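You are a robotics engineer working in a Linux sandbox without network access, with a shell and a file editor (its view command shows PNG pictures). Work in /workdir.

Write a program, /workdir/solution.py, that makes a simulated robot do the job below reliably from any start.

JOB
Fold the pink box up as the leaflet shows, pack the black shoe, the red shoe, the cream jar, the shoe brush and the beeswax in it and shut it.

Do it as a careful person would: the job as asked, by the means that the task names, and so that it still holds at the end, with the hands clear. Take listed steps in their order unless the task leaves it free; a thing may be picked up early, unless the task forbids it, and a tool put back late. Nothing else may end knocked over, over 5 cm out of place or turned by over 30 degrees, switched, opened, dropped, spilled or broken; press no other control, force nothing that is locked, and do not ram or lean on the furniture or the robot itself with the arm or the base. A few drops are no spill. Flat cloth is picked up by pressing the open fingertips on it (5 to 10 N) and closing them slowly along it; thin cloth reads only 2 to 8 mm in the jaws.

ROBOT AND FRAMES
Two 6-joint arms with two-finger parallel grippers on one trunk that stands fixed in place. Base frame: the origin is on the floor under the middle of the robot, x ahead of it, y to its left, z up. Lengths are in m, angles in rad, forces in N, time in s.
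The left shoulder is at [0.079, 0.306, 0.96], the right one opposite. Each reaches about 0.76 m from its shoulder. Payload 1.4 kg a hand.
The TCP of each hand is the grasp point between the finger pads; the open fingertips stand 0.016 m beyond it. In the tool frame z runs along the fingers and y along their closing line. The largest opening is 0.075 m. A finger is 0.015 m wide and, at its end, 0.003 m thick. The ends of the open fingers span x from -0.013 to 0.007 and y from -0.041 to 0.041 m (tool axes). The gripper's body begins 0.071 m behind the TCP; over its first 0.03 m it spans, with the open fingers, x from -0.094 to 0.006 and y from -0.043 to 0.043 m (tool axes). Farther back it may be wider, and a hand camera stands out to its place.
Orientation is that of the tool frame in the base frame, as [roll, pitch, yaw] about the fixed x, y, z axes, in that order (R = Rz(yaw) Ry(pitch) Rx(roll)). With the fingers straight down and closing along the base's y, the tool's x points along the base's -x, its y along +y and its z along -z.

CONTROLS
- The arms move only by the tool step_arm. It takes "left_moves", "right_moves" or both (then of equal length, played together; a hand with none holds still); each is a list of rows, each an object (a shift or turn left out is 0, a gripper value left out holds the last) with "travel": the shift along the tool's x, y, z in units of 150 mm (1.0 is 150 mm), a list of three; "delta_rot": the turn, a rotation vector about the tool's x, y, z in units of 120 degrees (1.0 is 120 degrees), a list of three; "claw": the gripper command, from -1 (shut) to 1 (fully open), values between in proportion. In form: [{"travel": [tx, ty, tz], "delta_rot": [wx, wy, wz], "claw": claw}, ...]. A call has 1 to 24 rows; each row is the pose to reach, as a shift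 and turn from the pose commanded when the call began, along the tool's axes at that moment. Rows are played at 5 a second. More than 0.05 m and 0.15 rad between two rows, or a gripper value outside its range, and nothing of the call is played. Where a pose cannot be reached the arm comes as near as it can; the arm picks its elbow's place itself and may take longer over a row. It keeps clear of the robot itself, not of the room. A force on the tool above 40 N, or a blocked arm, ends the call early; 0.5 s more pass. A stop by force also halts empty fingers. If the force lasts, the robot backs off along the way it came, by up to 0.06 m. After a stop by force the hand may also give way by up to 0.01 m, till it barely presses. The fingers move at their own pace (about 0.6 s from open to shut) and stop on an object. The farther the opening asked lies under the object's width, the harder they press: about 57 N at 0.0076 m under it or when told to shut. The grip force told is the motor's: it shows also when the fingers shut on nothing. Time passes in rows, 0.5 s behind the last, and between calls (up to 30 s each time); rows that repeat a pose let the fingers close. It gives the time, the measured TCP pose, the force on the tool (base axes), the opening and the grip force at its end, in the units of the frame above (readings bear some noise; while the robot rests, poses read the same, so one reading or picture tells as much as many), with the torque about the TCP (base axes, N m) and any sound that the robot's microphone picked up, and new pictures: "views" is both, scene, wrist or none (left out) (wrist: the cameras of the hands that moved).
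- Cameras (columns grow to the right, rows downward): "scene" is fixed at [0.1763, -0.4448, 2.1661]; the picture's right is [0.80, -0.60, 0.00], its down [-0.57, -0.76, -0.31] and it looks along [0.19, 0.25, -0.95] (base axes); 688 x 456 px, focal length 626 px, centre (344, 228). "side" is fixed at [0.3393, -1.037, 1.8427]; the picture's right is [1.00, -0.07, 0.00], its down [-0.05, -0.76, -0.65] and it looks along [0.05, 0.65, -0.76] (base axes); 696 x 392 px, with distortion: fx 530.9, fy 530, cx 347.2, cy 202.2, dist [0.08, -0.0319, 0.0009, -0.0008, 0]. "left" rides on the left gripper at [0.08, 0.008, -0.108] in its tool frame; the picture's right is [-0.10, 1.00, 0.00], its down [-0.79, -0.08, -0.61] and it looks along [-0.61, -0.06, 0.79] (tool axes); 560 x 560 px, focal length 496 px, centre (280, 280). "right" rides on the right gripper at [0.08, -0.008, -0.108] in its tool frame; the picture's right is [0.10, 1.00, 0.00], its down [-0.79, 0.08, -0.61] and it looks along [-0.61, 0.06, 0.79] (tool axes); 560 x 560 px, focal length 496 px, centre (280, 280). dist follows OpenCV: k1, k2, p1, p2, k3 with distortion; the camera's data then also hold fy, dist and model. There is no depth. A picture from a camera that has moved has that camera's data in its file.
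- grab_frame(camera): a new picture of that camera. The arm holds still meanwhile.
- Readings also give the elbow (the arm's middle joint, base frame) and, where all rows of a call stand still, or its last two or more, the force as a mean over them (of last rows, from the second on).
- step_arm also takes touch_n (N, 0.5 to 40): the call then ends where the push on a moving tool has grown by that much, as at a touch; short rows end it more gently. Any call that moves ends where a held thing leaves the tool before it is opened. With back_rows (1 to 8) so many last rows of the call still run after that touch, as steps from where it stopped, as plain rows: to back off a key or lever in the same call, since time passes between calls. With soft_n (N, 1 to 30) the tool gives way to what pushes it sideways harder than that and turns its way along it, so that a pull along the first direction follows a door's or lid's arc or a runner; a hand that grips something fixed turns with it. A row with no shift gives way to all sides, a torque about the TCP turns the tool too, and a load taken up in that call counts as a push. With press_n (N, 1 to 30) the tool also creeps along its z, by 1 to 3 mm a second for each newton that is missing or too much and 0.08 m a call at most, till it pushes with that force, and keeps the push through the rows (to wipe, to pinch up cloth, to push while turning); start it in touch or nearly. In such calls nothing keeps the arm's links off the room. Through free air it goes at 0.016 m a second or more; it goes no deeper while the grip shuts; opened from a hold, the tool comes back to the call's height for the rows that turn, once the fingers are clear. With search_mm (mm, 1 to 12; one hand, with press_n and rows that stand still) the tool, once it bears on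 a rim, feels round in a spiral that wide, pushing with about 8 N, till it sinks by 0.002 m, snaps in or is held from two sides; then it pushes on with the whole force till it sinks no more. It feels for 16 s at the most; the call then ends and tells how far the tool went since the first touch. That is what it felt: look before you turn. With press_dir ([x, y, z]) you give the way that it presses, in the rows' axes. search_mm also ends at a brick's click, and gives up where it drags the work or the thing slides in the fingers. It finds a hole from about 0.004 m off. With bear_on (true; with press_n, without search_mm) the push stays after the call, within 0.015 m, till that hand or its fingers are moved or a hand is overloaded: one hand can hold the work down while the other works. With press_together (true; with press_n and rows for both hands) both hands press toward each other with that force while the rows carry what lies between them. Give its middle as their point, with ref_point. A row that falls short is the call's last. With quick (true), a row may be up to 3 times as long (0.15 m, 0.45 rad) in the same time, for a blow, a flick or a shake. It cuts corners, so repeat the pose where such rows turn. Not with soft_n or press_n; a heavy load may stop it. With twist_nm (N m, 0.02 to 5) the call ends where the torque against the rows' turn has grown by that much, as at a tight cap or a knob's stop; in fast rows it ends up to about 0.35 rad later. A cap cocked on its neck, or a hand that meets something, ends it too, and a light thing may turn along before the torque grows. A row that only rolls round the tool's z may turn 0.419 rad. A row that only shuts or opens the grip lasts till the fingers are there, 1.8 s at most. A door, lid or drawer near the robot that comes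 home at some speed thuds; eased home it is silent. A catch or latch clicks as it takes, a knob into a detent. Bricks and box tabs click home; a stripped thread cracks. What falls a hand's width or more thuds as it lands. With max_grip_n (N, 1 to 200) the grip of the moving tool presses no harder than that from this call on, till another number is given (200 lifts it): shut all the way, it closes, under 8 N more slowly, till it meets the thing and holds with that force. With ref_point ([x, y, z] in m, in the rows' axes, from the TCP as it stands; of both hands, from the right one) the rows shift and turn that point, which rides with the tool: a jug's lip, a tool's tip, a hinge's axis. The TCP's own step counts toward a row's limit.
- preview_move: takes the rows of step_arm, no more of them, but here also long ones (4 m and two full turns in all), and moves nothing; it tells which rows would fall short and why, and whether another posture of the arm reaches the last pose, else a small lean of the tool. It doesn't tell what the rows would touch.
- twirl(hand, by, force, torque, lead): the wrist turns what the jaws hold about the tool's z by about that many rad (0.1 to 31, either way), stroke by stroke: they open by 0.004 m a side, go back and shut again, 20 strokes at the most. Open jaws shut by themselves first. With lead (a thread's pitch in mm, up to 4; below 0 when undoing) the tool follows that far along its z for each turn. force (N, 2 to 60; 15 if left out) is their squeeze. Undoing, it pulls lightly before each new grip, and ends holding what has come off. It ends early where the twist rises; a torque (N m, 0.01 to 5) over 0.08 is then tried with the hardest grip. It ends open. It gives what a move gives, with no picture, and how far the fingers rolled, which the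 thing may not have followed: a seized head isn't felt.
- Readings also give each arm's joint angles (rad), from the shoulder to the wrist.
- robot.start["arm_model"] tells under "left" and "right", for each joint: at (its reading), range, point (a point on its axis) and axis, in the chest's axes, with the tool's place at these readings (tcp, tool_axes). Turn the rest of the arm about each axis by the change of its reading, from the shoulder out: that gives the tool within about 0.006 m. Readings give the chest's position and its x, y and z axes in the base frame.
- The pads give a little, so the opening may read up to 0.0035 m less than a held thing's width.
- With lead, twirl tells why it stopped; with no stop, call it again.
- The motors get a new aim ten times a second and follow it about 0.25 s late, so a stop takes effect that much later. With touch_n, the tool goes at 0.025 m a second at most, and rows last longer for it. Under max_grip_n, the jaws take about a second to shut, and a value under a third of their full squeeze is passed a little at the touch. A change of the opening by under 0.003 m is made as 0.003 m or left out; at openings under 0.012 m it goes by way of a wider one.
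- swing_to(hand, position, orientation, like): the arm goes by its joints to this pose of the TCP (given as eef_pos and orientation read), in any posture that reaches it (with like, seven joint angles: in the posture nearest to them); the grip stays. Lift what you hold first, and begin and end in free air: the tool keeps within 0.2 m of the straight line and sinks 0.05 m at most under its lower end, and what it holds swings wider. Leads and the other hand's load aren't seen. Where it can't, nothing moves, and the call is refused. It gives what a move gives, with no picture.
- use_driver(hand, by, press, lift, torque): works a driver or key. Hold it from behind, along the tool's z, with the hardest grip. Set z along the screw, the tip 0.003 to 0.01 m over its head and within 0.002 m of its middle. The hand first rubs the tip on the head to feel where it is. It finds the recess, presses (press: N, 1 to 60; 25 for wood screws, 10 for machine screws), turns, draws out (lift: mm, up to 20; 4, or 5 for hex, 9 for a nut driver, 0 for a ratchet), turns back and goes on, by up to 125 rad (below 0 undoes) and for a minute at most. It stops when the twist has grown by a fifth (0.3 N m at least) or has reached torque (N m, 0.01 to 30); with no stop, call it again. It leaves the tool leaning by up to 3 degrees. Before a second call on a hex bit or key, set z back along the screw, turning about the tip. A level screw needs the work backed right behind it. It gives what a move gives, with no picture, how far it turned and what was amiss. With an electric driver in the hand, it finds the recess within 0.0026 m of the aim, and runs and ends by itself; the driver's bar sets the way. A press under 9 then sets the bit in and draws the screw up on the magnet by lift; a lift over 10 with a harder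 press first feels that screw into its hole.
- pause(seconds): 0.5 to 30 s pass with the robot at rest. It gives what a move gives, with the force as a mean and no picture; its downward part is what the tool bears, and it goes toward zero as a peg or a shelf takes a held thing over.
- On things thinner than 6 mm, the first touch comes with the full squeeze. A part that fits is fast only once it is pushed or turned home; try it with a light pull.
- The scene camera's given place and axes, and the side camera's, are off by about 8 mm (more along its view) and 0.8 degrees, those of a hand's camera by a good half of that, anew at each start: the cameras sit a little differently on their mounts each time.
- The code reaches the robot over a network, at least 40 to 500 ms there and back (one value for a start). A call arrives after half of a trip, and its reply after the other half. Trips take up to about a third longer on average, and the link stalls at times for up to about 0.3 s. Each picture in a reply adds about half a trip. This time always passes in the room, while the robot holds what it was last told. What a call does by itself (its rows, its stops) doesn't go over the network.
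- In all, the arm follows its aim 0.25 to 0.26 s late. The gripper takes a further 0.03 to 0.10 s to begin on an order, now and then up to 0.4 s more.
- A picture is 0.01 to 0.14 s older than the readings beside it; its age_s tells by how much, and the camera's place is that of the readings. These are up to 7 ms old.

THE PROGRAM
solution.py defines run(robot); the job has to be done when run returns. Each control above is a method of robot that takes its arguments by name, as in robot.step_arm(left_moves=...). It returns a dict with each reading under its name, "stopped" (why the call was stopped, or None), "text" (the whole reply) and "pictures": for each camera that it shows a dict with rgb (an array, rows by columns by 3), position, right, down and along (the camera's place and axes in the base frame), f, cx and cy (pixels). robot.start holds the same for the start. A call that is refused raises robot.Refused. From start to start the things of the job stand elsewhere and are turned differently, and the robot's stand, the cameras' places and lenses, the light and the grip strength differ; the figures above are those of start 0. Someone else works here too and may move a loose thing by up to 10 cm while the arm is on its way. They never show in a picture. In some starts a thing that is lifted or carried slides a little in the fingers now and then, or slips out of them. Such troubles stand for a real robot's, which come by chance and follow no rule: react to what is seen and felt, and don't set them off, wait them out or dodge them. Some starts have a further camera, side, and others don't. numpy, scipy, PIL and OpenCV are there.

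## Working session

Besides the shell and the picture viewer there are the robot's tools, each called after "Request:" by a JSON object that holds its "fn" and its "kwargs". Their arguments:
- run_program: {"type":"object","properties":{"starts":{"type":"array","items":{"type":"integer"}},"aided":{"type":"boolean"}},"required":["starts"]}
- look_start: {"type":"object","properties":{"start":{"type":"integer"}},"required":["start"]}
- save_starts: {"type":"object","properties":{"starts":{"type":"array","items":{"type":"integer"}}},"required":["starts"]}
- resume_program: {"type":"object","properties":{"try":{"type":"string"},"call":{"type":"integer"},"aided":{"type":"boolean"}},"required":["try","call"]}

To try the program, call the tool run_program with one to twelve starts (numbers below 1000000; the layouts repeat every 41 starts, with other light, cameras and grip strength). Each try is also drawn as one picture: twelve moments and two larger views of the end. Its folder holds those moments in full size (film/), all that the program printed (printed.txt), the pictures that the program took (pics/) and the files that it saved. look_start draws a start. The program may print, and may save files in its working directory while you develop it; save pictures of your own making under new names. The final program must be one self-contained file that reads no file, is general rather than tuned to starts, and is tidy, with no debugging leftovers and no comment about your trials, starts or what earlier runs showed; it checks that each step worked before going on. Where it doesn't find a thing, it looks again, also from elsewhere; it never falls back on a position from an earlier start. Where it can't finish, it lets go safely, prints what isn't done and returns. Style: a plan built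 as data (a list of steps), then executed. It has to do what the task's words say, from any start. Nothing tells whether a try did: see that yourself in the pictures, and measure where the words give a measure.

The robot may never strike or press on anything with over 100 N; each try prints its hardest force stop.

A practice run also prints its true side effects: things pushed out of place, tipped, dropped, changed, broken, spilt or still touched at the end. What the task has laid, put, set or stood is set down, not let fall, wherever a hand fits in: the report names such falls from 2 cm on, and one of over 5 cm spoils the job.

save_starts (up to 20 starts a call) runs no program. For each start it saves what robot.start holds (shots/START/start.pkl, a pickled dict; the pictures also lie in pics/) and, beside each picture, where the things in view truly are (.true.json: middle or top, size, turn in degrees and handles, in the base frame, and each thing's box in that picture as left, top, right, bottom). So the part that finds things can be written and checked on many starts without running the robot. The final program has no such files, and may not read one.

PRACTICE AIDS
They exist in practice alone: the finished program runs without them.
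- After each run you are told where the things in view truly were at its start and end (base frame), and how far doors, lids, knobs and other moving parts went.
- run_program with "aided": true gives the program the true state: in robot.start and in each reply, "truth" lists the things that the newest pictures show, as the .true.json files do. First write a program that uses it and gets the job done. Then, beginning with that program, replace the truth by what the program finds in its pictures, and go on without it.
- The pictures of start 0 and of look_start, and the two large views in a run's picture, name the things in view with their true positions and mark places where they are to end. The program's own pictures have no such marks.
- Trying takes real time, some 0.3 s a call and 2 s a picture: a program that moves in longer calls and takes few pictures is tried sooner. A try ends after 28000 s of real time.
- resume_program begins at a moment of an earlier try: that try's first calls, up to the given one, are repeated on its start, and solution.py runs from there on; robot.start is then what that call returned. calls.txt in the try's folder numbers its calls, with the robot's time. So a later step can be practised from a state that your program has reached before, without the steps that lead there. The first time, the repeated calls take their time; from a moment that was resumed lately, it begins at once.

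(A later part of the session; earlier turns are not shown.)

```bash
cd /workdir && cat src/d_see.py src/e_start.py src/f_plan.py
```

```text
# ---------------------------------------------------------------- seeing

# One finger's outline as its hand camera sees it (tool axes, y counted from the pad).
FINGER = np.array([(-34.28, 0, -24), (-6.22, 0, 15.04), (6.55, 0, 15.04), (6.55, 2.73, 15.04),
                   (6.55, 7.46, -11.94), (6.55, 15.39, -31)])
FINGER_SAMPLES = ((0.05, 0.93, 14), (0.2, 0.8, 4), (0.35, 0.65, 3), (0.12, 0.85, 8), (0.12, 0.9, 10))


class View:
    """One picture, with what the robot read when it was taken."""

    def __init__(self, camera, picture, arm=None):
        self.camera, self.focal = camera, picture["f"]
        self.centre = np.array([picture["cx"], picture["cy"]], float)
        axes = Rotation.from_matrix(np.c_[picture["right"], picture["down"], picture["along"]]).as_matrix()
        self.mount = pose_of(axes, np.array(picture["position"]) * 1000)
        if arm:
            self.mount = inverse(arm.read_pose()) @ self.mount
            self.joints, self.gap = arm.bent_joints(), arm.gap()
        self.rgb = cv2.GaussianBlur(picture["rgb"].astype(np.float32), (0, 0), 0.8)
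        red, green, blue = np.moveaxis(self.rgb, 2, 0)
        self.bright = self.rgb.max(2)
        self.redness, self.blueness = (red - green) / (red + green + 10), (blue - green) / (blue + green + 10)
        lit = np.percentile(self.bright[:len(red) * 2 // 3], 70)
        self.clear = cv2.erode((self.bright > 0.45 * lit).astype(np.uint8), np.ones((5, 5))) > 0
        card = self.clear & (self.redness > 0.1) & (self.redness < 0.24) & (self.blueness > -0.05)
        self.card_redness = np.median(self.redness[card]) if card.sum() > 300 else 0.16
        self.pink = np.clip((self.redness - self.card_redness) / 0.16 + 1, -0.2, 1.2)
        self.clear &= (self.redness < self.card_redness + 0.14) & ((self.pink < 0.4) | (self.blueness > -0.08))

    def pixels(self, points):
        """Where points, given in the camera's frame, fall in the picture."""
        return points[..., :2] / np.maximum(points[..., 2:], 5) * self.focal + self.centre

    def hull(self, points):
        return cv2.convexHull(np.round(np.clip(self.pixels(points), -9000, 9000)).astype(np.int32))


def sample(image, pixels, outside=0.0, order=1):
    return map_coordinates(image, [pixels[..., 1], pixels[..., 0]], order=order, cval=outside, output=np.float32)


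def find_edges(image, usable, pixels, normals, reach, least):
    """Along each normal, the offset of the image's steepest fall, and whether there is one."""
    offsets = np.arange(-reach - 2, reach + 2.1, 0.5)
    spots = pixels[:, None] + normals[:, None] * offsets[:, None]
    values, good = sample(image, spots), sample(usable.astype(np.uint8), spots, order=0)
    fall = (values[:, :-6] - values[:, 6:]) * good[:, :-6] * good[:, 6:] * good[:, 3:-3]
    offsets = offsets[3:-3]
    best = np.clip((fall * (1 - 0.3 * abs(offsets) / reach)).argmax(1), 1, len(offsets) - 2)
    before, peak, after = (fall[np.arange(len(best)), best + i] for i in (-1, 0, 1))
    found = (peak > least) & (before > 0) & (after > 0) & (peak >= 0.95 * np.maximum(before, after))
    return offsets[best] + np.clip(0.25 * (before - after) / np.minimum(before - 2 * peak + after, -1e-6), -0.5, 0.5), found


class World:
    """A Kalman filter over the box's place and creases, the arms' joint offsets and the cameras' mounts."""

    BOX = np.arange(3)
    ANGLE = {name: 3 + i for i, name in enumerate(HINGES)}
    OFFSETS = {"left": np.arange(17, 23), "right": np.arange(23, 29)}
    MOUNT = {"left": np.arange(29, 35), "right": np.arange(35, 41), "scene": np.arange(41, 47)}
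    STAND = {"left": np.arange(47, 52), "right": np.arange(52, 57)}
    JITTER = np.arange(57, 63)
    JITTER_SPREAD = [0.7, 0.7, 0.7, 0.12, 0.12, 0.12]

    def __init__(self):
        joints, mount = [1.0, 1.0, 1.0, 3.0, 3.0, 3.0], [4.5, 4.5, 5.0, 0.35, 0.35, 0.35]
        spread = ([50, 50, 20] + [0.05] * len(HINGES) + joints * 2 + mount * 2 + [8, 8, 14, 0.8, 0.8, 0.8]
                  + [8, 5, 4, 0.5, 0.7] * 2 + self.JITTER_SPREAD)
        self.state, self.covariance = np.zeros(len(spread)), np.diag(np.square(spread))

    def offsets(self, hand):
        return np.radians(self.state[self.OFFSETS[hand]])

    def stand(self, hand, state=None):
        """The small pose by which an arm as a whole stands off its nominal place."""
        foot = shift(60, 300 * SIDE[hand], 960)
        return foot @ nudge(np.r_[(self.state if state is None else state)[self.STAND[hand]], 0]) @ inverse(foot)

    def box(self, state=None):
        x, y, yaw = (self.state if state is None else state)[self.BOX]
        return shift(x, y, TABLE) @ rz(yaw)

    def angle(self, name):
        return self.state[self.ANGLE[name]]

    def panels(self, state=None):
        state = self.state if state is None else state
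        return unfold(self.box(state), {name: state[i] for name, i in self.ANGLE.items()})

    def camera(self, view, state=None):
        state = self.state if state is None else state
        pose = view.mount @ nudge(state[self.MOUNT[view.camera]]) @ nudge(state[self.JITTER])
        if view.camera in HANDS:
            joints = view.joints + np.radians(state[self.OFFSETS[view.camera]])
            pose = self.stand(view.camera, state) @ forward(view.camera, joints) @ pose
        return pose

    def doubt_box(self, shift_by, turn_by):
        self.covariance[self.BOX, self.BOX] += np.square([shift_by, shift_by, turn_by])

    def set_angle(self, name, angle, spread):
        self._reset(self.ANGLE[name], angle, spread)

    def _reset(self, index, value, spread):
        self.state[index] = value
        self.covariance[index, :] = self.covariance[:, index] = 0
        self.covariance[index, index] = np.square(spread)

    def _fit(self, state, active, measure, reaches):
        """Iterate edge search and a robust Gauss-Newton step; gives the state, its covariance and the last misses."""
        prior, state = np.linalg.inv(self.covariance), state.copy()
        for reach in reaches:
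            offset, expected = measure(state, reach)
            misses, slopes = offset(state), np.zeros((0, len(state)))
            if len(misses) < 12:
                return self.state, self.covariance, misses, expected
            slopes = np.zeros((len(misses), len(state)))
            for i in active:
                moved = state.copy()
                moved[i] += 0.01
                slopes[:, i] = (offset(moved) - misses) / 0.01
            scale, step = max(0.7, reach / 5), np.zeros(len(state))
            for _ in range(6):
                weights = 1 / (1 + ((misses + slopes @ step) / scale) ** 2) / (2 * scale) ** 2
                information = prior + slopes.T @ (slopes * weights[:, None])
                step = -np.linalg.solve(information, slopes.T @ (weights * misses) + prior @ (state - self.state))
            state += step
            misses = misses + slopes @ step
        return state, np.linalg.inv(information), misses, expected

    def _accept(self, state, covariance):
        self.state, self.covariance = state, covariance
        self._reset(self.JITTER, 0.0, self.JITTER_SPREAD)

    def see_fingers(self, view):
        """Calibrate a hand camera's mount from the outline of its own fingers."""
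        points = np.concatenate([FINGER[i] + np.linspace(*shares)[:, None] * (FINGER[i + 1] - FINGER[i])
                                 for i, shares in enumerate(FINGER_SAMPLES)]) + (0, view.gap / 2, 0)
        along = np.concatenate([np.tile(unit(FINGER[i + 1] - FINGER[i]), (shares[2], 1))
                                for i, shares in enumerate(FINGER_SAMPLES)])
        points, along = np.r_[points, points * (1, -1, 1)], np.r_[along, -along * (1, -1, 1)]
        index = self.MOUNT[view.camera]

        def pixels(state, at):
            return view.pixels(apply(inverse(view.mount @ nudge(state[index])), at))

        def measure(state, reach):
            start = pixels(state, points)
            normals = unit(pixels(state, points + along) - start) @ [[0, -1], [1, 0]]
            offsets, found = find_edges(-view.bright, view.bright >= 0, start, normals, reach, 25)
            edges = start + normals * offsets[:, None]
            return (lambda trial: ((pixels(trial, points) - edges) * normals).sum(1)[found]), len(points)

        state, covariance, misses, expected = self._fit(self.state, index, measure, (35, 25, 12, 8, 5, 3, 3))
        good = (abs(misses) < 0.8).sum() > 0.7 * expected
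        if good:
            self._accept(state, covariance)
        return good

    def _outline(self, view, state, free):
        """The rim points that stand against the background: per panel, and all their pixels and outward normals."""
        to_camera = inverse(self.camera(view, state))
        poses = {name: to_camera @ pose for name, pose in self.panels(state).items()}
        covered = np.zeros(view.pink.shape, np.uint8)
        for name, pose in poses.items():
            cv2.fillConvexPoly(covered, view.hull(apply(pose, SLABS[name])), 1)
        rims, spots, normals = {}, [], []
        for name, pose in poses.items():
            points, along = RIMS[name]
            eye = inverse(pose)[:3, 3]
            across = unit(np.cross(along, points - eye))
            across *= np.sign((across * np.cross(along, (0, 0, 1))).sum(1))[:, None]
            points = points + np.sign(across[:, 2:]) * (0, 0, CARD / 2)
            seen = apply(pose, points)
            spot = view.pixels(seen)
            normal = unit(view.pixels(apply(pose, points + along)) - spot) @ [[0, -1], [1, 0]]
            normal *= np.sign(((view.pixels(apply(pose, points + across)) - spot) * normal).sum(1))[:, None]
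            keep = seen[:, 2] > 30
            for distance in (2, (2 + free) / 2, free):
                keep &= sample(covered, spot + normal * distance, 1, 0) == 0
            rims[name] = points[keep]
            spots.append(spot[keep])
            normals.append(normal[keep])
        return rims, np.concatenate(spots), np.concatenate(normals)

    def see_box(self, view, start=None, reaches=(14, 8, 5, 3, 3)):
        """Fit the box's outline; gives the share of the outline in view that matches, and takes a good fit over."""
        def measure(state, reach):
            rims, spots, normals = self._outline(view, state, reach + 3)
            offsets, found = find_edges(view.pink, view.clear, spots, normals, reach, 0.3)
            edges = spots + normals * offsets[:, None]

            def offset(trial):
                to_camera, poses = inverse(self.camera(view, trial)), self.panels(trial)
                seen = np.concatenate([apply(to_camera @ poses[name], points) for name, points in rims.items()])
                return ((view.pixels(seen) - edges) * normals).sum(1)[found]

            clear = view.clear.astype(np.uint8)
            return offset, (sample(clear, spots + 4 * normals, 0, 0) * sample(clear, spots - 4 * normals, 0, 0)).sum()

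        loose = [i for i in self.ANGLE.values() if self.covariance[i, i] > 0.01]
        active = np.r_[self.BOX, loose, self.OFFSETS.get(view.camera, []), self.STAND.get(view.camera, []),
                       self.MOUNT[view.camera], self.JITTER].astype(int)
        state, covariance, misses, expected = self._fit(self.state if start is None else start, active, measure, reaches)
        share = (abs(misses) < 1.3).sum() / max(expected, 30)
        if share > 0.6:
            self._accept(state, covariance)
        return share

    def search_box(self, view, shift_by, turn_by, start=None, grain=8.0):
        """The state with the box at the place, within the given ranges, where its outline suits the picture best."""
        state = (self.state if start is None else start).copy()
        poses, box = self.panels(state), self.box(state)
        camera = self.camera(view, state)
        wide = View.__new__(View)
        wide.focal, wide.centre, wide.pink = 300.0, np.array([450.0, 450.0]), np.zeros((900, 900))
        wide.camera, wide.mount, wide.joints = view.camera, view.mount, getattr(view, "joints", None)
        rims, spots, normals = self._outline(wide, state, 8)
        points = np.concatenate([apply(poses[name], rim) for name, rim in rims.items()])
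        outward = np.c_[normals, np.zeros(len(normals))] @ camera[:3, :3].T
        points, outward = points[::3], outward[::3]
        probes = apply(inverse(box), np.concatenate([points + outward * grain * k for k in (-0.7, -2, 0.7, 2)]))
        signs = np.repeat([1, 1, -1, -1], len(points))
        vote = cv2.GaussianBlur(np.where(view.clear, np.clip(2 * view.pink - 1, -1, 1), 0).astype(np.float32), (0, 0), 1.5)
        steps = np.arange(-(shift_by // grain), shift_by // grain + 1) * grain
        shifts = np.array([(x, y, 0) for x in steps for y in steps])
        to_camera, best = inverse(camera), (-np.inf, None)
        for turn in np.arange(-(turn_by // (grain / 2)), turn_by // (grain / 2) + 1) * grain / 2:
            seen = apply(to_camera @ box @ rz(turn), probes) + (shifts @ to_camera[:3, :3].T)[:, None]
            scores = sample(vote, view.pixels(seen), order=0) @ signs
            if scores.max() > best[0]:
                best = scores.max(), (*shifts[scores.argmax(), :2], turn)
        state[self.BOX] += best[1]
        return state


# ---------------------------------------------------------------- finding the blank and calibrating the arms

EYE = np.array([80.0, 0, -108.0])               # a hand camera's place in the tool
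GAZE = unit([-0.39, 0, 0.92])                   # the middle of the part of its picture that the fingers leave free


def upright(hand, point, lean=0.0, tilt=0.0, roll=0.0):
    """The tool's turn over a point: leaning out from the arm's foot, tilted sideways and rolled."""
    return rz(bearing(point[0] - 60, point[1] - 300 * SIDE[hand])) @ ry(-lean) @ rx(tilt) @ rz(roll) @ DOWN


def aimed(turn, target, distance):
    """The tool pose with the given turn whose camera looks at the target."""
    return shift(*(np.asarray(target) - apply(turn, EYE + GAZE * distance))) @ turn


def park(cell, *hands):
    for hand in hands or HANDS:
        arm, place = cell.arms[hand], (200, 560 * SIDE[hand], 990)
        if np.linalg.norm(arm.goal.tool[:3, 3] - place) > 30 or arm.goal.gap < OPEN - 3:
            arm.swing(Pose(shift(*place) @ upright(hand, place), OPEN))


def find_blank(cell):
    world = cell.world
    view = cell.look("scene")
    world.state[world.BOX] = 420, -120, 0
    state = world.search_box(view, 240, 180, grain=16)
    state = world.search_box(view, 20, 8, state, grain=4)
    world.state[world.BOX] = state[world.BOX]
    return world.see_box(view, state, (4, 3, 2, 2)) > 0.6


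def calibration_views(cell, hand, count):
    """Poses as unlike each other as can be from which the hand's camera sees the blank's rim."""
    arm, box, random = cell.arms[hand], cell.world.box(), np.random.default_rng(0)
    corners = apply(box, [(x, y, 0) for x in (-135, 135) for y in (-125, 110, 230)])
    poses = []
    for _ in range(1500):
        target = corners[random.integers(len(corners))]
        turn = upright(hand, target, *random.uniform((-10, -35, -100), (35, 35, 100)))
        pose = Pose(aimed(turn, target, random.uniform(250, 330)), OPEN)
        x, y, z = pose.tool[:3, 3]
        lowest = min(z, apply(pose.tool, EYE)[2])
        if 250 < x < 500 and y * SIDE[hand] > -130 and lowest > TABLE + 110 and Sweep(arm, [pose]).room > 15:
            poses.append(pose)
    joints = np.array([arm.plan(pose)[0] for pose in poses]) * (2, 2, 2, 1.5, 1.5, 0.7)
    chosen = [np.linalg.norm(joints - joints.mean(0), axis=1).argmin()]
    while len(chosen) < count:
        chosen.append(np.linalg.norm(joints[:, None] - joints[chosen], axis=2).min(1).argmax())
    return [poses[i] for i in chosen]


def calibrate(cell, hand, wanted=7):
    """Learn where an arm's fingers truly are from pictures of them and of the flat blank."""
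    arm, world = cell.arms[hand], cell.world
    fingers, matched = False, 0
    for pose in calibration_views(cell, hand, 2 * wanted):
        try:
            arm.swing(pose)
        except cell.robot.Refused:
            continue
        view = cell.look(hand)
        fingers = fingers or world.see_fingers(view)
        if matched < 2:
            matched += world.see_box(view, world.search_box(view, 48, 8), (30, 20, 14, 8, 5, 3, 3)) > 0.6
        else:
            matched += world.see_box(view) > 0.6
        if fingers and matched >= wanted:
            break
    park(cell, hand)
    return fingers and matched >= wanted


# ---------------------------------------------------------------- arranging the two arms

FINGER_END = 6.3            # half the width of a fingertip
ENOUGH = 22.0               # more room than this is worth nothing


class Finger:
    """One finger, steered in the cross-section of a crease: x outward and z up from the hinge line."""

    def __init__(self, arm, frame, sense, pitch, along=0.0):
        self.arm, self.frame, self.sense, self.along, self.pitch = arm, frame, sense, along, pitch

    def spot(self, gap, inner=False):
        return np.array([-FINGER_END * np.sign(self.pitch), self.sense * (gap if inner else -gap) / 2, TIP])

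    def at(self, x, z, lean, gap, force=(0, 0), inner=False):
        """The outer finger's tip, or the inner one's, at a point; lean tips the hand outward."""
        spot = self.spot(gap, inner)
        turn = ry(lean) @ rz(90 * self.sense) @ DOWN @ ry(self.pitch)
        return Pose(self.frame @ shift(x, self.along, z) @ turn @ shift(*-spot), gap,
                    self.frame[:3, :3] @ (force[0], 0, force[1]), spot)

    def place(self):
        return apply(inverse(self.frame) @ self.arm.tool(), self.arm.goal.at)[::2]

    def push(self):
        return (self.arm.push() @ self.frame[:3, :3])[::2]

    def miss(self):
        """How far the fingertip is from where it was sent, in the base frame."""
        return apply(self.arm.tool() - self.arm.goal.tool, self.arm.goal.at)


class Hold:
    """Both open fingertips pressing the blank to the table."""

    def __init__(self, arm, box, spot, roll, lean, force, gap=OPEN):
        self.arm, self.force, self.gap = arm, force, gap
        self.frame, self.turn = box @ shift(*spot, CARD), rz(roll) @ DOWN @ ry(lean)
        self.spot = np.array([-FINGER_END * np.sign(lean), 0, TIP])

    def at(self, height, share=0.0):
        return Pose(self.frame @ shift(z=height) @ self.turn @ shift(*-self.spot), self.gap,
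                    self.frame[:3, :3] @ self.force * share, self.spot)


def between(these, those):
    """The least room between the balls of two arms, pose by pose."""
    distances = np.linalg.norm(these[..., :, None, :] - those[..., None, :, :], axis=-1)
    return (distances - np.maximum(RADII[:, None] + RADII, 10)).min()


class Sweep:
    """The room that an arm has on a way, and the balls that it fills there as it stands and as it is commanded."""

    def __init__(self, arm, poses, obstacles=()):
        self.room, self.balls = ENOUGH, []
        for pose in poses:
            expected, command, margin = arm.plan(pose)
            strain = inverse(forward(arm.hand, expected)) @ forward(arm.hand, command)
            self.room = min(self.room, 100 * margin, 100 - np.linalg.norm(strain[:3, 3]))
            if self.room < 0:
                return
            real, aimed = (balls(arm.hand, q, pose.gap) for q in (expected, command))
            self.balls.append((real, aimed))
            self.room = min(self.room, beam_clearance(real), beam_clearance(aimed), hand_height(pose.tool, pose.gap))
            if len(obstacles):
                self.room = min(self.room, hand_clearance(pose.tool, pose.gap, obstacles) + 3)
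        self.balls = np.array(self.balls)

    def beside(self, hold):
        """The room between the arms while the hold is taken, with this hand at its start, and while it is kept."""
        mine = np.r_[self.balls, self.balls[:1].repeat(len(hold.balls) - 1, 0)]
        others = np.r_[hold.balls[-1:].repeat(len(self.balls), 0), hold.balls[:-1]]
        return between(mine, others)


def usable(options, obstacles):
    """The options, given as (choice, poses, cost), that have room, as (choice, sweep, cost) and the best first."""
    sweeps = [(choice, Sweep(choice.arm, poses, obstacles), cost) for choice, poses, cost in options]
    return sorted([option for option in sweeps if option[1].room > 0], key=lambda option: option[2] - option[1].room)


def arrange(ways, holds=None, obstacles=()):
    """The best working way, with the best hold by the other hand if holds are given, and their score."""
    best, ways = (-np.inf, None, None), usable(ways, obstacles)
    if holds is None:
        return (ways[0][1].room - ways[0][2], ways[0][0], None) if ways else best
    holds = usable(holds, obstacles)
    for way, sweep, cost in ways:
        for hold, held, hold_cost in holds:
            bound = min(sweep.room, held.room) - cost - hold_cost
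            if hold.arm is not way.arm and bound > best[0]:
                score = min(bound, sweep.beside(held) - cost - hold_cost)
                best = max(best, (score, way, hold), key=lambda option: option[0])
    return best
```

```bash
cd /workdir && cat src/g_fold.py src/h_move.py dev.py mk.sh y4.py y3.py dry.py mont.py
```

```text
# ---------------------------------------------------------------- folding

def crease_frame(world, name):
    return world.panels()[PANELS[name][0]] @ CREASE[name]


def raised(world, *ignored):
    """Points on the rims of the panels that stand off the table."""
    rims = [apply(pose, RIMS[name][0]) for name, pose in world.panels().items() if name not in ignored]
    points = np.concatenate(rims)
    return points[points[:, 2] > TABLE + 12]


def holds(cell, spots, rolls, force):
    box = cell.world.box()
    options = [(Hold(arm, box, spot, roll + flip, lean, force), abs(lean) / 15)
               for arm in cell.arms.values() for spot in spots for roll in rolls for flip in (0, 180)
               for lean in (-30, -15, 0, 15)]
    return [(hold, [hold.at(65), hold.at(32), hold.at(0), hold.at(0, 1)], cost) for hold, cost in options]


def take_places(cell, way, hover, hold=None):
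    """Bring the working hand over its place, look, and set the other hand down on the blank."""
    world, before = cell.world, cell.world.box()
    park(cell, OTHER[way.arm.hand])
    way.arm.swing(Pose(hover.tool, OPEN))
    world.doubt_box(3, 1)
    world.see_box(cell.look(way.arm.hand))
    moved = world.box() @ inverse(before)
    way.frame = moved @ way.frame
    if hold:
        hold.frame = moved @ hold.frame
        hold.arm.swing(hold.at(65))
        hold.arm.move(hold.at(10))
        hold.arm.settle(1.5)
        hold.arm.move(hold.at(0), hold.at(0, 1), step=5)


def leave_places(cell, way, hold=None):
    if hold:
        hold.arm.move(hold.at(0), step=8)
        hold.arm.move(hold.at(65))
    park(cell, OTHER[way.arm.hand], way.arm.hand)


class SideStroke(Finger):
    """The outer finger's pad lifts a side wall by its edge."""

    WIDTH, YIELD, FIRM, LEAN, GAP = 41.1, 5.7, 11.0, 4.0, 74.0

    def beside(self, height, force=(0, 0), off=5.0):
        return self.at(self.WIDTH + off, height - CARD / 2, self.LEAN, self.GAP, force)

    def along_arc(self, angle, rest, overlap, most):
        """The pose with the wall at an angle, its edge so far up the pad, and the force that this takes."""
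        need = self.YIELD * np.clip((angle - rest) / (18 + 0.4 * rest), 0, 1)
        inward = min(most, max(need, 2.0) / max(sin(angle), 0.01))
        lift = (need - inward * sin(angle)) / max(cos(angle), 0.3)
        x, z = self.WIDTH * cos(angle) + CARD / 2 * sin(angle), self.WIDTH * sin(angle) - CARD / 2 * cos(angle)
        return self.at(x, z - overlap, self.LEAN, self.GAP, (-inward, lift))

    def outline(self):
        return [self.beside(60), self.along_arc(0, 0, 0, self.FIRM), self.along_arc(24, 0, 0, self.FIRM),
                self.along_arc(50, 5, 3, 8), self.along_arc(80, 5, 3, 8)]


def lift_side_options(cell, name):
    frame, outward = crease_frame(cell.world, name), np.sign(CREASE[name][0, 3])
    strokes = [SideStroke(arm, frame, sense, pitch) for arm in cell.arms.values() for sense in (1, -1)
               for pitch in (-30, -20, -10, 0, 10, 20)]
    return ([(stroke, stroke.outline(), abs(stroke.pitch) / 8) for stroke in strokes],
            holds(cell, [(-outward * x, 0) for x in (20, 45, 70)], (-35, -15, 0, 15, 35), (2 * outward, 0, -23)),
            raised(cell.world, name, name.replace("side", "front ear"), name.replace("side", "back ear")))


def touch_table(finger, above, down):
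    """Set the fingertip on the table, and take the height read there for the table's."""
    finger.arm.move(above)
    finger.arm.settle()
    finger.arm.move(Pose(down.tool, down.gap, at=down.at), down, step=5)
    if -1.5 < finger.miss()[2] < 5:
        finger.frame = shift(z=finger.miss()[2]) @ finger.frame


def meet_edge(stroke, force):
    """Push the pad against the flap's edge, and take the place where it stops for the edge's."""
    touch_table(stroke, stroke.beside(10), stroke.beside(0, (0, -2)))
    show("down", stroke)
    stroke.arm.move(stroke.beside(0, (-3, -3), 0), stroke.beside(0, (-force, -2), 0), step=6)
    show("push", stroke)
    stroke.frame = shift(*np.clip(stroke.miss()[:2], -10, 10)) @ stroke.frame
    stroke.arm.move(stroke.beside(0, (-force, -2), 0), step=6)
    show("anch", stroke)


def lift_side(cell, name):
    score, stroke, hold = arrange(*lift_side_options(cell, name))
    note(name, score, stroke, hold)
    arm = stroke.arm
    take_places(cell, stroke, stroke.beside(60), hold)
    frame = stroke.frame
    meet_edge(stroke, stroke.FIRM)
    for angle in range(10, 39, 4):
        arm.move(stroke.along_arc(angle, 0, 0, stroke.FIRM), step=3)
        show(angle, stroke)
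        if stroke.place()[1] > stroke.WIDTH * sin(23) - CARD / 2 or stroke.push()[0] > -6:
            break
    if stroke.push()[0] > -6:
        arm.move(stroke.at(-20, 25, stroke.LEAN, stroke.GAP))
    stroke.frame = frame
    arm.move(stroke.beside(12), step=12)
    meet_edge(stroke, 8)
    arm.move(*[stroke.along_arc(angle, 5, 3, 8) for angle in range(10, 81, 5)], step=3)
    show("up", stroke)
    stroke.frame = frame
    arm.move(stroke.beside(35), stroke.beside(60), step=10)
    show("rel", stroke)
    leave_places(cell, stroke, hold)
    cell.world.set_angle(name, 43, 10)


class Clamp(Finger):
    """The jaws take a raised flap from its free edge and turn it round its crease; the table holds the rest flat."""

    def __init__(self, arm, frame, sense, pitch, radius, along=0.0):
        super().__init__(arm, frame, sense, pitch, along)
        self.radius = radius

    def around(self, angle, inner=0.0, outer=0.0, back=0.0, press=0.0):
        """The tool in line with the flap at an angle, the pads so far to its inner and outer side."""
        radius = self.radius + back
        return self.at(radius * cos(angle) + outer * sin(angle), radius * sin(angle) - outer * cos(angle),
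                       90 - angle, inner + outer, (0, -press))


def bend_side_options(cell, name):
    frame = crease_frame(cell.world, name)
    clamps = [Clamp(arm, frame, sense, pitch, 15) for arm in cell.arms.values() for sense in (1, -1)
              for pitch in (-40, -30, -20, -10, 0, 10, 20)]
    return ([(clamp, [clamp.around(75, 8, 32, 60), clamp.around(75, 8, 32), clamp.around(110), clamp.around(145, press=3)],
              abs(clamp.pitch) / 8) for clamp in clamps], None,
            raised(cell.world, name, name.replace("side", "front ear"), name.replace("side", "back ear")))


def bend_side(cell, name):
    score, clamp, _ = arrange(*bend_side_options(cell, name))
    note(name, score, clamp)
    arm = clamp.arm
    take_places(cell, clamp, clamp.around(75, 8, 32, 60))
    arm.move(clamp.around(75, 8, 32, 30))
    arm.settle(1.5)
    arm.move(clamp.around(75, 8, 32))
    show("astride", clamp)
    arm.move(*[clamp.around(75, 8, outer) for outer in (24, 16, 8)], *[clamp.around(75, half, half) for half in (4, 0, 0, 0)])
    show("clamped", clamp)
    arm.move(*[clamp.around(angle, press=3) for angle in range(80, 146, 5)], turn=5)
    cell.call("pause", seconds=4)
    show("over", clamp)
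    arm.move(*[clamp.around(angle) for angle in range(135, 84, -10)])
    arm.move(*[clamp.around(85, 12, 12)] * 3, clamp.around(85, 12, 12, 60))
    show("rel", clamp)
    leave_places(cell, clamp)
    cell.world.set_angle(name, 83, 5)


class EarStroke:
    """The shut fingers push an ear round its upright crease."""

    RADIUS, HEIGHT, REACH, FORCE = 34.0, 27.0, 14.0, 1.9

    def __init__(self, arm, world, name, turn):
        self.arm, self.frame = arm, world.box()
        hinge = inverse(self.frame) @ crease_frame(world, name)
        self.hinge = hinge[:3, 3] + hinge[:3, 1] * (35 - hinge[2, 3]) / hinge[2, 1]
        self.start, self.inward = hinge[:3, 0], np.array([-np.sign(hinge[0, 3]), 0, 0])
        self.turn = inverse(rz(world.state[2])) @ turn
        section = [(x, y, 0) for x in (np.interp(TIP - self.REACH, FINGER_Z, FINGER_EDGE), FINGER_END) for y in (-5, 5)]
        self.section = apply(self.turn, np.subtract(section, (0, 0, self.REACH)))

    def at(self, angle, pushing=True, lift=0.0):
        along = self.start * cos(angle) + self.inward * sin(angle)
        normal = self.inward * cos(angle) - self.start * sin(angle)
        middle = self.section.mean(0)
        tip = self.hinge + along * (self.RADIUS - middle @ along) - normal * ((self.section @ normal).max() + CARD / 2)
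        tool = self.frame @ shift(*tip[:2], self.HEIGHT + lift) @ self.turn @ shift(z=-TIP)
        return Pose(tool, 0.0, self.frame[:3, :3] @ normal * self.FORCE * pushing)

    def outline(self):
        return [self.at(-20, False, 45), self.at(-20, False), self.at(40), self.at(100), self.at(155)]


def ear_options(cell, name):
    world, outward = cell.world, np.sign(CREASE[name][0, 3])
    point = crease_frame(world, name)[:3, 3]
    options = [(EarStroke(arm, world, name, upright(hand, point, lean, tilt, roll)), np.hypot(lean, tilt) / 6)
               for hand, arm in cell.arms.items() for roll in (-90, -45, 0, 45, 90)
               for lean, tilt in ((0, 0), (15, 0), (0, 15), (0, -15))]
    return ([(stroke, stroke.outline(), cost) for stroke, cost in options],
            holds(cell, [(-outward * x, 0) for x in (50, 75)], (-45, 0, 45, 90), (0, 0, -12)),
            raised(world, name, PANELS[name][0]))


def fold_ear(cell, name):
    score, stroke, hold = arrange(*ear_options(cell, name))
    note(name, score, stroke, hold)
    arm = stroke.arm
    take_places(cell, stroke, stroke.at(-20, False, 45), hold)
    arm.move(stroke.at(-20, False, 45), stroke.at(-20, False, 45), stroke.at(-20, False, 20))
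    arm.settle(1.5)
    arm.move(stroke.at(-20, False), *[stroke.at(angle) for angle in range(5, 156, 15)], step=6)
    cell.call("pause", seconds=4)
    show("over", stroke)
    arm.move(*[stroke.at(angle, False) for angle in range(140, 64, -15)], stroke.at(65, False, 30), stroke.at(-20, False, 45), step=10)
    show("rel", stroke)
    leave_places(cell, stroke, hold)
    cell.world.set_angle(name, 80, 8)


# ---------------------------------------------------------------- sliding the blank

class Press:
    """Shut fingertips that press on a spot of a panel and take the blank along. The panel drags at its corners."""

    FORCE, DRAG = 9.0, 0.38

    def __init__(self, arm, panel, spot, lean):
        self.arm, self.spot, self.lean = arm, spot, lean
        low, high = SLABS[panel].min(0), SLABS[panel].max(0)
        u, v = (spot - low[:2]) / (high - low)[:2]
        self.corners = [(x, y, 0) for x in (low[0], high[0]) for y in (low[1], high[1])]
        self.shares = np.outer((1 - u, u), (1 - v, v)).ravel()

    def at(self, box, height=0.0, force=(0, 0, 0)):
        point = apply(box, (*self.spot, CARD + height))
        end = np.array([-FINGER_END * np.sign(self.lean), 0, TIP])
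        return Pose(shift(*point) @ upright(self.arm.hand, point, self.lean) @ shift(*-end), 0.0, force, end)

    def travel(self, start, goal):
        """How far the fingertips go, and how far the panel's corners do."""
        ways = np.linalg.norm(apply(goal - start, [(*self.spot, 0)] + self.corners), axis=1)
        return np.array([ways[0], ways[1:] @ self.shares])

    def along(self, boxes, drag=DRAG):
        ways = unit(np.gradient([apply(box, (*self.spot, 0)) for box in boxes], axis=0))
        return [self.at(box, 0, self.FORCE * (drag * way - (0, 0, 1))) for box, way in zip(boxes, ways)]


def drag_of(presses, start, goal):
    tips, corners = sum(press.travel(start, goal) for press in presses)
    return Press.DRAG * corners / tips


PRESS_SPOTS = [(panel, (sign * x, y)) for sign, end in ((-1, "left "), (1, "right ")) for panel, x, y in (
    ("inner wall", 100, -140), ("inner wall", 55, -140), ("front wall", 105, -91), (end + "front ear", 142, -94),
    (end + "back ear", 142, 88), ("back wall", 105, 88), ("back wall", 55, 88), (end + "wing", 133, 175),
    ("lid", 95, 130), ("lid", 95, 215), ("lid", 30, 215), ("lid flap", 85, 252), ("lid flap", 30, 252))]


def glide(start, goal, count):
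    """The blank's poses on the way, its middle going straight."""
    middle = shift(y=50)
    a, b = start @ middle, goal @ middle
    turn = turn_of(inverse(a) @ b)[2]
    return [shift(*(b - a)[:3, 3] * share) @ a @ rz(turn * share) @ inverse(middle) for share in np.linspace(0, 1, count)]


def slide_options(cell, goal, edge):
    boxes, obstacles = glide(cell.world.box(), goal, 4), raised(cell.world)
    sweeps = {hand: [] for hand in HANDS}
    for panel, spot in PRESS_SPOTS:
        if min(apply(box, (*spot, 0))[0] for box in boxes) < edge + 25:
            continue
        for hand, arm in cell.arms.items():
            options = [Press(arm, panel, spot, lean) for lean in (0, 15, 30)]
            options = [(Sweep(arm, [press.at(boxes[0], 60), *press.along(boxes), press.at(goal, 60)]), press)
                       for press in options]
            sweep, press = max(options, key=lambda option: option[0].room - option[1].lean / 10)
            if sweep.room > 3 and (not len(obstacles) or hand_clearance(press.at(boxes[0]).tool, 0, obstacles) > 6):
                sweeps[hand].append((sweep, press))
    best = (-np.inf, None, None)
    for left, left_press in sweeps["left"]:
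        for right, right_press in sweeps["right"]:
            apart = np.linalg.norm(np.subtract(left_press.spot, right_press.spot))
            cost = 150 * (drag_of((left_press, right_press), boxes[0], goal) - Press.DRAG) + max(250 - apart, 0) / 15
            score = min(left.room, right.room, 12) - cost
            if score > best[0]:
                score = min(score, between(left.balls, right.balls) - 10 - cost)
                best = max(best, (score, left_press, right_press), key=lambda option: option[0])
    return best


def slide(cell, goal, edge):
    world = cell.world
    score, *presses = slide_options(cell, goal, edge)
    start = world.box()
    drag = min(drag_of(presses, start, goal), 0.55)
    print("slide", score, drag, [(p.spot, p.lean) for p in presses])
    way = max(np.linalg.norm(apply(goal, (*press.spot, 0)) - apply(start, (*press.spot, 0))) for press in presses)
    boxes = glide(start, goal, int(way / 9) + 3)

    def both(poses, step):
        return cell.play({press.arm: press.arm.rows(poses(press), step, 8) for press in presses})

    for press in presses:
        press.arm.swing(press.at(start, 60))
    both(lambda press: [press.at(start, 8)], 20)
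    both(lambda press: [press.at(start), press.at(start, 0, (0, 0, -press.FORCE)), press.along(boxes, drag)[0]], 6)
    both(lambda press: press.along(boxes, drag)[1:], 45)
    print([(p.arm.tool() - p.arm.goal.tool)[:3, 3] for p in presses])
    both(lambda press: [press.at(goal, 0, (0, 0, -press.FORCE)), press.at(goal), press.at(goal, 60)], 12)
    park(cell)
    world.state[world.BOX] = *goal[:2, 3], bearing(*goal[:2, 0])
    world.doubt_box(30, 10)
    view = cell.look("scene")
    return world.see_box(view, world.search_box(view, 40, 20, grain=4), (4, 3, 2, 2))


import pickle, base64, sys
np.set_printoptions(precision=1, suppress=True, linewidth=200)
SHORT = {'pink box '+k: v for k, v in {'left side':'SL','right side':'SR','left front ear':'FL','right front ear':'FR','left back ear':'BL','right back ear':'BR','front wall':'FW','wall top':'WT','inner wall':'IW','back wall':'BW','lid':'LID','left lid wing':'WL','right lid wing':'WR','lid flap':'FLAP'}.items()}
class DEV: truth = {}; seen = []; calls = 0; cell = None; resume = None; views = []
def _take(r):
    if r.get('truth'): DEV.seen = [t['name'] for t in r['truth']]
    for t in r.get('truth') or []: DEV.truth[t['name']] = t
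_call = Cell.call
def _devcall(s, name, **a):
    DEV.calls += 1; DEV.cell = s
    try: r = _call(s, name, **a)
    except s.robot.Refused as e: print('  REFUSED', name, str(e)[:200]); raise
    _take(r)
    for l in r['text'].split('\n'):
        if name != 'preview_move' and not l.startswith(('left_', 'right_', 'time', 'chest', 'taken', 'stops so far', 'left joints allow', 'right joints allow')) and l.strip(): print('  !!', l[:200])
    return r
Cell.call = _devcall
_look = Cell.look
def _devlook(s, camera):
    v = _look(s, camera); w = s.world
    pickle.dump(dict(camera=camera, focal=v.focal, centre=v.centre, mount=v.mount, joints=getattr(v, 'joints', None), gap=getattr(v, 'gap', None), state=w.state, cov=w.covariance, truth=dict(DEV.truth), seen=DEV.seen, call=DEV.calls, rgb=v.raw), open('view_%03d.pkl' % DEV.calls, 'wb'))
    return v
Cell.look = _devlook
_vinit = View.__init__
def _devview(s, camera, picture, arm=None): _vinit(s, camera, picture, arm); s.raw = picture['rgb']
View.__init__ = _devview
def now(name):
    k = 'pink box '+name.replace(' wing', ' lid wing'); return DEV.truth[k]['now'] if k in DEV.seen else np.nan
def hinges(): return ' '.join('%s%.0f' % (v, DEV.truth[k]['now']) for k, v in SHORT.items() if k in DEV.seen and abs(DEV.truth[k]['now']) > 0.5)
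def truebox():
    b = DEV.truth.get('pink box'); return '%.0f %.0f z%.0f yaw%.0f t%s' % (*np.array(b['centre'])*1000, b['yaw'], b['tilt']) if b else ''
def checkpoint(cell, name):
    d = dict(world=cell.world.__dict__, arms={h: {k: (v.__dict__ if k == 'goal' else v) for k, v in a.__dict__.items() if k != 'cell'} for h, a in cell.arms.items()}, calls=DEV.calls, truth=DEV.truth, extra={k: v for k, v in cell.__dict__.items() if k not in ('robot', 'readings', 'world', 'arms')})
    pickle.dump(d, open('ck_%s.pkl' % name, 'wb')); print('CHECKPOINT', name, 'call', DEV.calls, 't%.0f' % cell.readings['time'])
def begin(robot):
    _take(robot.start); cell = Cell(robot)
    if DEV.resume:
        d = pickle.loads(base64.b64decode(DEV.resume)); cell.world.__dict__.update(d['world']); DEV.calls = d['calls']; DEV.truth = {**d['truth'], **DEV.truth}; cell.__dict__.update(d['extra'])
        for h, a in d['arms'].items():
            g = Pose(None); g.__dict__.update(a['goal']); cell.arms[h].__dict__.update(a, goal=g)
    return cell
_play = Cell.play
def _devplay(s, rows, **o):
    ok = _play(s, rows, **o)
    if not ok and getattr(DEV, 'strict', False): raise Stuck('stopped')
    return ok
Cell.play = _devplay
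def note(name, score, way, hold=None):
    print('==', name, 'score %.0f' % score, way.arm.hand, {k: v for k, v in way.__dict__.items() if isinstance(v, (int, float))}, hold and (apply(inverse(DEV.cell.world.box()) @ hold.frame, (0,0,0))[:2], hold.turn[:3,2].round(2).tolist()))
def show(tag, f):
    if hasattr(f, 'place'): print(' ', tag, 'tip', f.place(), 'P', f.arm.push() @ f.frame[:3,:3], 'g%.0f' % f.arm.gap(), hinges())
    else: print(' ', tag, 'miss', (f.arm.tool()-f.arm.goal.tool)[:3,3], 'P', f.arm.push(), 'g%.0f' % f.arm.gap(), hinges())
def scene(cell):
    w = cell.world; w.doubt_box(5, 2); s = w.see_box(cell.look('scene'), None, (5, 4, 3, 2, 2)); print('scene %.2f' % s, w.state[:3], ' '.join('%s%.0f' % (v, w.angle(k[9:].replace('lid wing', 'wing'))) for k, v in SHORT.items() if abs(w.angle(k[9:].replace('lid wing', 'wing'))) > 1), '|', truebox(), hinges())
#!/bin/bash
# ./mk.sh X.py [checkpoint.pkl]
cd /workdir; cat src/*.py dev.py $1 > solution.py
if [ -n "$2" ]; then echo "DEV.resume = '$(base64 -w0 $2)'" >> solution.py; python3 -c "import pickle;print('call',pickle.load(open('$2','rb'))['calls'])"; fi
python3 -m py_compile solution.py
def run(robot):
    cell = begin(robot); DEV.strict = True; w = cell.world
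    for n in ('left side', 'right side'):
        lift_side(cell, n); checkpoint(cell, 'lift_'+n[0]); assert DEV.truth['pink box '+n]['now'] > 25; bend_side(cell, n); scene(cell); checkpoint(cell, 'bend_'+n[0])
    for n in ('left front ear', 'right front ear', 'left back ear', 'right back ear'): fold_ear(cell, n); scene(cell)
    checkpoint(cell, 'ears')
def run(robot):
    cell = begin(robot); arm = cell.arms['right']; L = cell.arms['left']; rng = np.random.default_rng(1); D = []
    def rand(h, lo, hi, tilt):
        while True:
            T = shift(*rng.uniform(lo, hi)); T = T @ upright(h, T[:3,3], rng.uniform(-tilt*.6, tilt), rng.uniform(-tilt, tilt), rng.uniform(-115, 115))
            q, m = solve(h, T)
            if m > 0.05 and beam_clearance(balls(h, q, 75)) > 12: return T, q
    def dense(h, q, g):
        f = links(h, q); return np.r_[balls(h, q, g), [apply(f[2], (x, 0, x*.3)) for x in (0, 35, 100, 160, 220)], [apply(f[1], (0, 0, z)) for z in (100, 160, 220)]]
    R = np.r_[RADII, [40]*8]
    for k in range(44):
        arm.swing(Pose(shift(330, -420, 900) @ DOWN, (75, 0, 40)[k % 3]))
        while True:
            T, q = rand('left', (230,-150,800), (520,100,840), 32)
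            if hand_height(T, 75) < 30 or apply(links('left', q)[4], (0,0,0))[0] > 560: continue
            try: L.swing(Pose(T, (75, 0)[k % 2])); break
            except (robot.Refused, Stuck): pass
        B = dense('left', L.command, L.goal.gap); n = 0
        for i in range(3000):
            T, q = rand('right', (220,-220,730), (540,120,850), 42)
            c = (np.linalg.norm(dense('right', q, arm.goal.gap)[:,None]-B, axis=2)-R[:,None]-R).min()
            if not -15 < c < 30: continue
            way = inverse(forward('right', arm.command)) @ T
            t = robot.preview_move(right_moves=[{"travel": (way[:3,3]/150).tolist(), "delta_rot": (turn_of(way)/120).tolist()}])['text']
            D.append((q, arm.goal.gap, L.command.copy(), L.joints(), L.goal.gap, t)); n += 1
            if n == 70: break
        pickle.dump(D, open('probes.pkl', 'wb'))
import pickle,sys,time
exec(''.join(open('src/'+f).read() for f in sorted(__import__('os').listdir('src')) if f.endswith('.py')))
np.set_printoptions(precision=1,suppress=True,linewidth=200)
class R: start=pickle.load(open('shots/18/start.pkl','rb'))
cell=Cell(R()); w=cell.world
import sys,cv2,glob,numpy as np,os
os.path.exists("/workdir/v/a.png") and os.remove("/workdir/v/a.png")
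# mont.py run cols size pattern...
run=sorted(glob.glob(f'/workdir/runs/*{sys.argv[1]}*'))[-1] if sys.argv[1]!='last' else sorted(glob.glob('/workdir/runs/*'))[-1]
cols=int(sys.argv[2]); w=int(sys.argv[3]); fs=[]
for p in sys.argv[4:]:
    sl=slice(None)
    if '@' in p: p,x=p.split('@'); sl=eval('np.s_['+x+']')
    g=sorted(glob.glob(run+'/'+p))[sl]; fs+=g if isinstance(g,list) else [g]
I=[]
for f in fs:
    i=cv2.imread(f)
    if f.endswith(('left.png','right.png')): i=i[::-1,::-1]
    i=cv2.resize(i,(w,int(i.shape[0]*w/i.shape[1])),interpolation=cv2.INTER_AREA if w<i.shape[1] else cv2.INTER_CUBIC).copy()
    cv2.putText(i,os.path.basename(f)[:-4],(3,14),0,0.5,(0,255,255),1); I.append(i)
rows=[]
for k in range(0,len(I),cols):
    r=I[k:k+cols]; h=max(i.shape[0] for i in r)
    r=np.hstack([np.pad(i,((0,h-i.shape[0]),(0,0),(0,0))) for i in r]); rows.append(np.pad(r,((0,0),(0,cols*w-r.shape[1]),(0,0))))
cv2.imwrite('/workdir/v/a.png',np.vstack(rows)); print(run,len(I))
```

```bash
cd /workdir && sed -i 's/    _take(robot.start); cell = Cell(robot)$/    _take(robot.start); cell = Cell(robot); DEV.cell = cell/' dev.py && ./mk.sh y4.py runs/059_start18/ck_slid.pkl
```

```text
call 60
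```

View /workdir/start0/pics/000_scene.png

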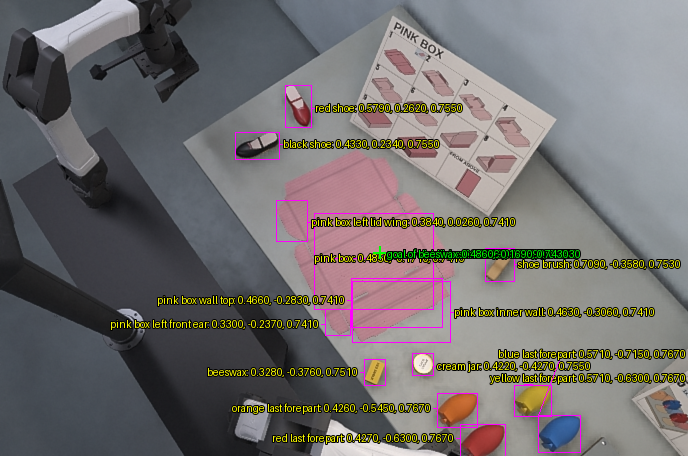

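Request:
{"fn": "resume_program", "kwargs": {"try": "059_start18", "call": 60, "aided": true}}

```text
start 18: the program crashed; ended at 257 s after 81 calls; force stops 0; side effects: sample box is still touched; sample box right side is still touched; picture: runs/063_start18/film.png
truly, at the start (base frame, m): pink box middle [0.369, -0.078, 0.741], turned -2.0 degrees; black shoe middle [0.467, 0.286, 0.755], turned 96.0 degrees; pink box inside top [0.369, -0.077, 0.743], turned -2.0 degrees; red shoe middle [0.308, 0.339, 0.755], turned -48.0 degrees; cream jar middle [0.199, -0.373, 0.755], turned 26.0 degrees; shoe brush middle [0.521, -0.323, 0.753], turned -135.0 degrees; beeswax middle [0.433, -0.295, 0.751], turned -139.0 degrees; pink box inner wall middle [0.363, -0.215, 0.741], turned to 0.0 degrees (shut 90.0, open 0.0); pink box wall top middle [0.364, -0.192, 0.741], turned to -0.0 degrees (shut 90.0, open 0.0); pink box front wall middle [0.365, -0.168, 0.741], turned to -0.0 degrees (shut 90.0, open 0.0); pink box left front ear middle [0.223, -0.164, 0.741], turned to 0.0 degrees (shut 90.0, open 0.0); pink box left side middle [0.227, -0.072, 0.741], turned to 0.0 degrees (shut 90.0, open 0.0); pink box right front ear middle [0.507, -0.175, 0.741], turned to 0.0 degrees (shut 90.0, open 0.0); orange last forepart middle [0.326, -0.445, 0.767], turned -90.0 degrees; pink box right side middle [0.511, -0.084, 0.741], turned to 0.0 degrees (shut 90.0, open 0.0); pink box back wall middle [0.372, 0.011, 0.741], turned to -0.0 degrees (shut 90.0, open 0.0)
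truly, at the end (base frame, m): pink box middle [0.388, 0.005, 0.741], turned 60.0 degrees; black shoe middle [0.467, 0.286, 0.755], turned 96.0 degrees; pink box inside top [0.386, 0.006, 0.743], turned 60.0 degrees; red shoe middle [0.308, 0.339, 0.755], turned -48.0 degrees; cream jar middle [0.199, -0.373, 0.755], turned 26.0 degrees; shoe brush middle [0.521, -0.323, 0.753], turned -135.0 degrees; beeswax middle [0.433, -0.295, 0.751], turned -139.0 degrees; pink box right side middle [0.45, 0.111, 0.762], turned to 86.4 degrees (shut 90.0, open 0.0); pink box left side middle [0.325, -0.102, 0.762], turned to 83.1 degrees (shut 90.0, open 0.0); pink box right front ear middle [0.528, 0.065, 0.762], turned to 0.6 degrees (shut 90.0, open 0.0); pink box right back ear middle [0.373, 0.156, 0.762], turned to 0.3 degrees (shut 90.0, open 0.0); pink box left front ear middle [0.404, -0.149, 0.762], turned to -2.8 degrees (shut 90.0, open 0.0); pink box left back ear middle [0.248, -0.059, 0.761], turned to -3.5 degrees (shut 90.0, open 0.0); pink box front wall middle [0.465, -0.041, 0.742], turned to 0.1 degrees (shut 90.0, open 0.0); pink box back wall middle [0.31, 0.05, 0.741], turned to 0.1 degrees (shut 90.0, open 0.0); pink box wall top middle [0.486, -0.053, 0.742], turned to -0.1 degrees (shut 90.0, open 0.0)
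truly, parts that move: pink box inner wall turns from 90 (shut) to 0 (open) degrees: 0 at the start, 0 to 0.2 on the way, 0.2 at the end; pink box wall top turns from 90 (shut) to 0 (open) degrees: -0 at the start, -0.1 to -0 on the way, -0.1 at the end; pink box front wall turns from 90 (shut) to 0 (open) degrees: -0 at the start, -0 to 0.1 on the way, 0.1 at the end; pink box left front ear turns from 90 (shut) to 0 (open) degrees: 0 at the start, -15.3 to 0 on the way, -2.8 at the end; pink box left side turns from 90 (shut) to 0 (open) degrees: 0 at the start, 0 to 143.1 on the way, 83.1 at the end; pink box right front ear turns from 90 (shut) to 0 (open) degrees: 0 at the start, 0 to 0.6 on the way, 0.6 at the end; pink box right side turns from 90 (shut) to 0 (open) degrees: 0 at the start, 0 to 86.4 on the way, 86.4 at the end; pink box back wall turns from 90 (shut) to 0 (open) degrees: -0 at the start, -0 to 0.2 on the way, 0.1 at the end
] P [-0.1 -0.6  0.5] g40 SL48 BL1
  clamped tip [ 1.4 15.8] P [ 0.3 -0.5 -0.1] g2 SL74 BL1
  over tip [-16.1   9.1] P [ 1.5 -0.3 -2.8] g2 SL143 FL-15 BL-16
  rel tip [18.4 71.8] P [-0.1  0.1  0.5] g24 SL83 FL-3 BL-4
scene 0.91 [389.7   7.3  59.6] SL86 | 388 5 z742 yaw60 t0 
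CHECKPOINT bend_l call 112 t204
== right side score 21 left {'sense': -1, 'along': 0.0, 'pitch': 0} (array([-70.,  -0.]), [0.25, -0.07, -0.97])
  down tip [46.4 -1.5] P [-0.1  0.3 -1.6] g75 SL83 FL-3 FR1 BL-4
  push tip [35.2 -0.9] P [-10.1  -0.1  -2.4] g75 SL83 FL-3 FR1 BL-4
  anch tip [40.7 -0.8] P [-10.7  -0.   -2.2] g75 SL83 FL-3 FR1 BL-4
  10 tip [40.4  3.6] P [-11.1  -0.3   1.9] g75 SL83 SR6 FL-3 FR1 BL-4
  14 tip [40.3  5.9] P [-11.1  -0.5   2.5] g75 SL83 SR9 FL-3 FR1 BL-4
  18 tip [39.6 10. ] P [-11.1  -0.2   2.9] g75 SL83 SR15 FL-3 FR1 BL-4
  22 tip [38.8 11.7] P [-11.1  -0.3   2.5] g75 SL83 SR17 FL-3 FR1 BL-4
  26 tip [38.2 12.9] P [-11.1  -0.4   2.2] g75 SL83 SR19 FL-3 FR1 BL-4
  30 tip [36.5 16.7] P [-11.1  -0.1   1.2] g75 SL83 SR24 FL-3 FR1 BL-4
  down tip [46.1 -1.5] P [-0.1  0.2 -1.9] g75 SL83 SR7 FL-3 FR1 BL-4
  push tip [34.5 -1.3] P [-6.8 -0.1 -2.4] g75 SL83 SR7 FL-3 FR1 BL-4
  anch tip [40.6 -1.3] P [-7.1 -0.1 -2.2] g75 SL83 SR7 FL-3 FR1 BL-4
  !! left hand out of reach, approached as far as the arm can: row 22 (row 22: the arm would meet the other arm; short by 0.004 m and 0.0 rad)
Traceback (most recent call last):
  File "solution.py", line 1231, in run
    lift_side(cell, n); checkpoint(cell, 'lift_'+n[0]); assert DEV.truth['pink box '+n]['now'] > 25; bend_side(cell, n); scene(cell); checkpoint(cell, 'bend_'+n[0])
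    ~~~~~~~~~^^^^^^^^^
  File "solution.py", line 969, in lift_side
    arm.move(*[stroke.along_arc(angle, 5, 3, 8) for angle in range(10, 81, 5)], step=3)
    ~~~~~~~~^^^^^^^^^^^^^^^^^^^^^^^^^^^^^^^^^^^^^^^^^^^^^^^^^^^^^^^^^^^^^^^^^^^^^^^^^^^
  File "solution.py", line 394, in move
    return self.cell.play({self: self.rows(poses, step, turn)}, **options)
           ~~~~~~~~~~~~~~^^^^^^^^^^^^^^^^^^^^^^^^^^^^^^^^^^^^^^^^^^^^^^^^^
  File "solution.py", line 1218, in _devplay
    if not ok and getattr(DEV, 'strict', False): raise Stuck('stopped')
                                                 ^^^^^^^^^^^^^^^^^^^^^^
<run_path>.Stuck: stopped
```

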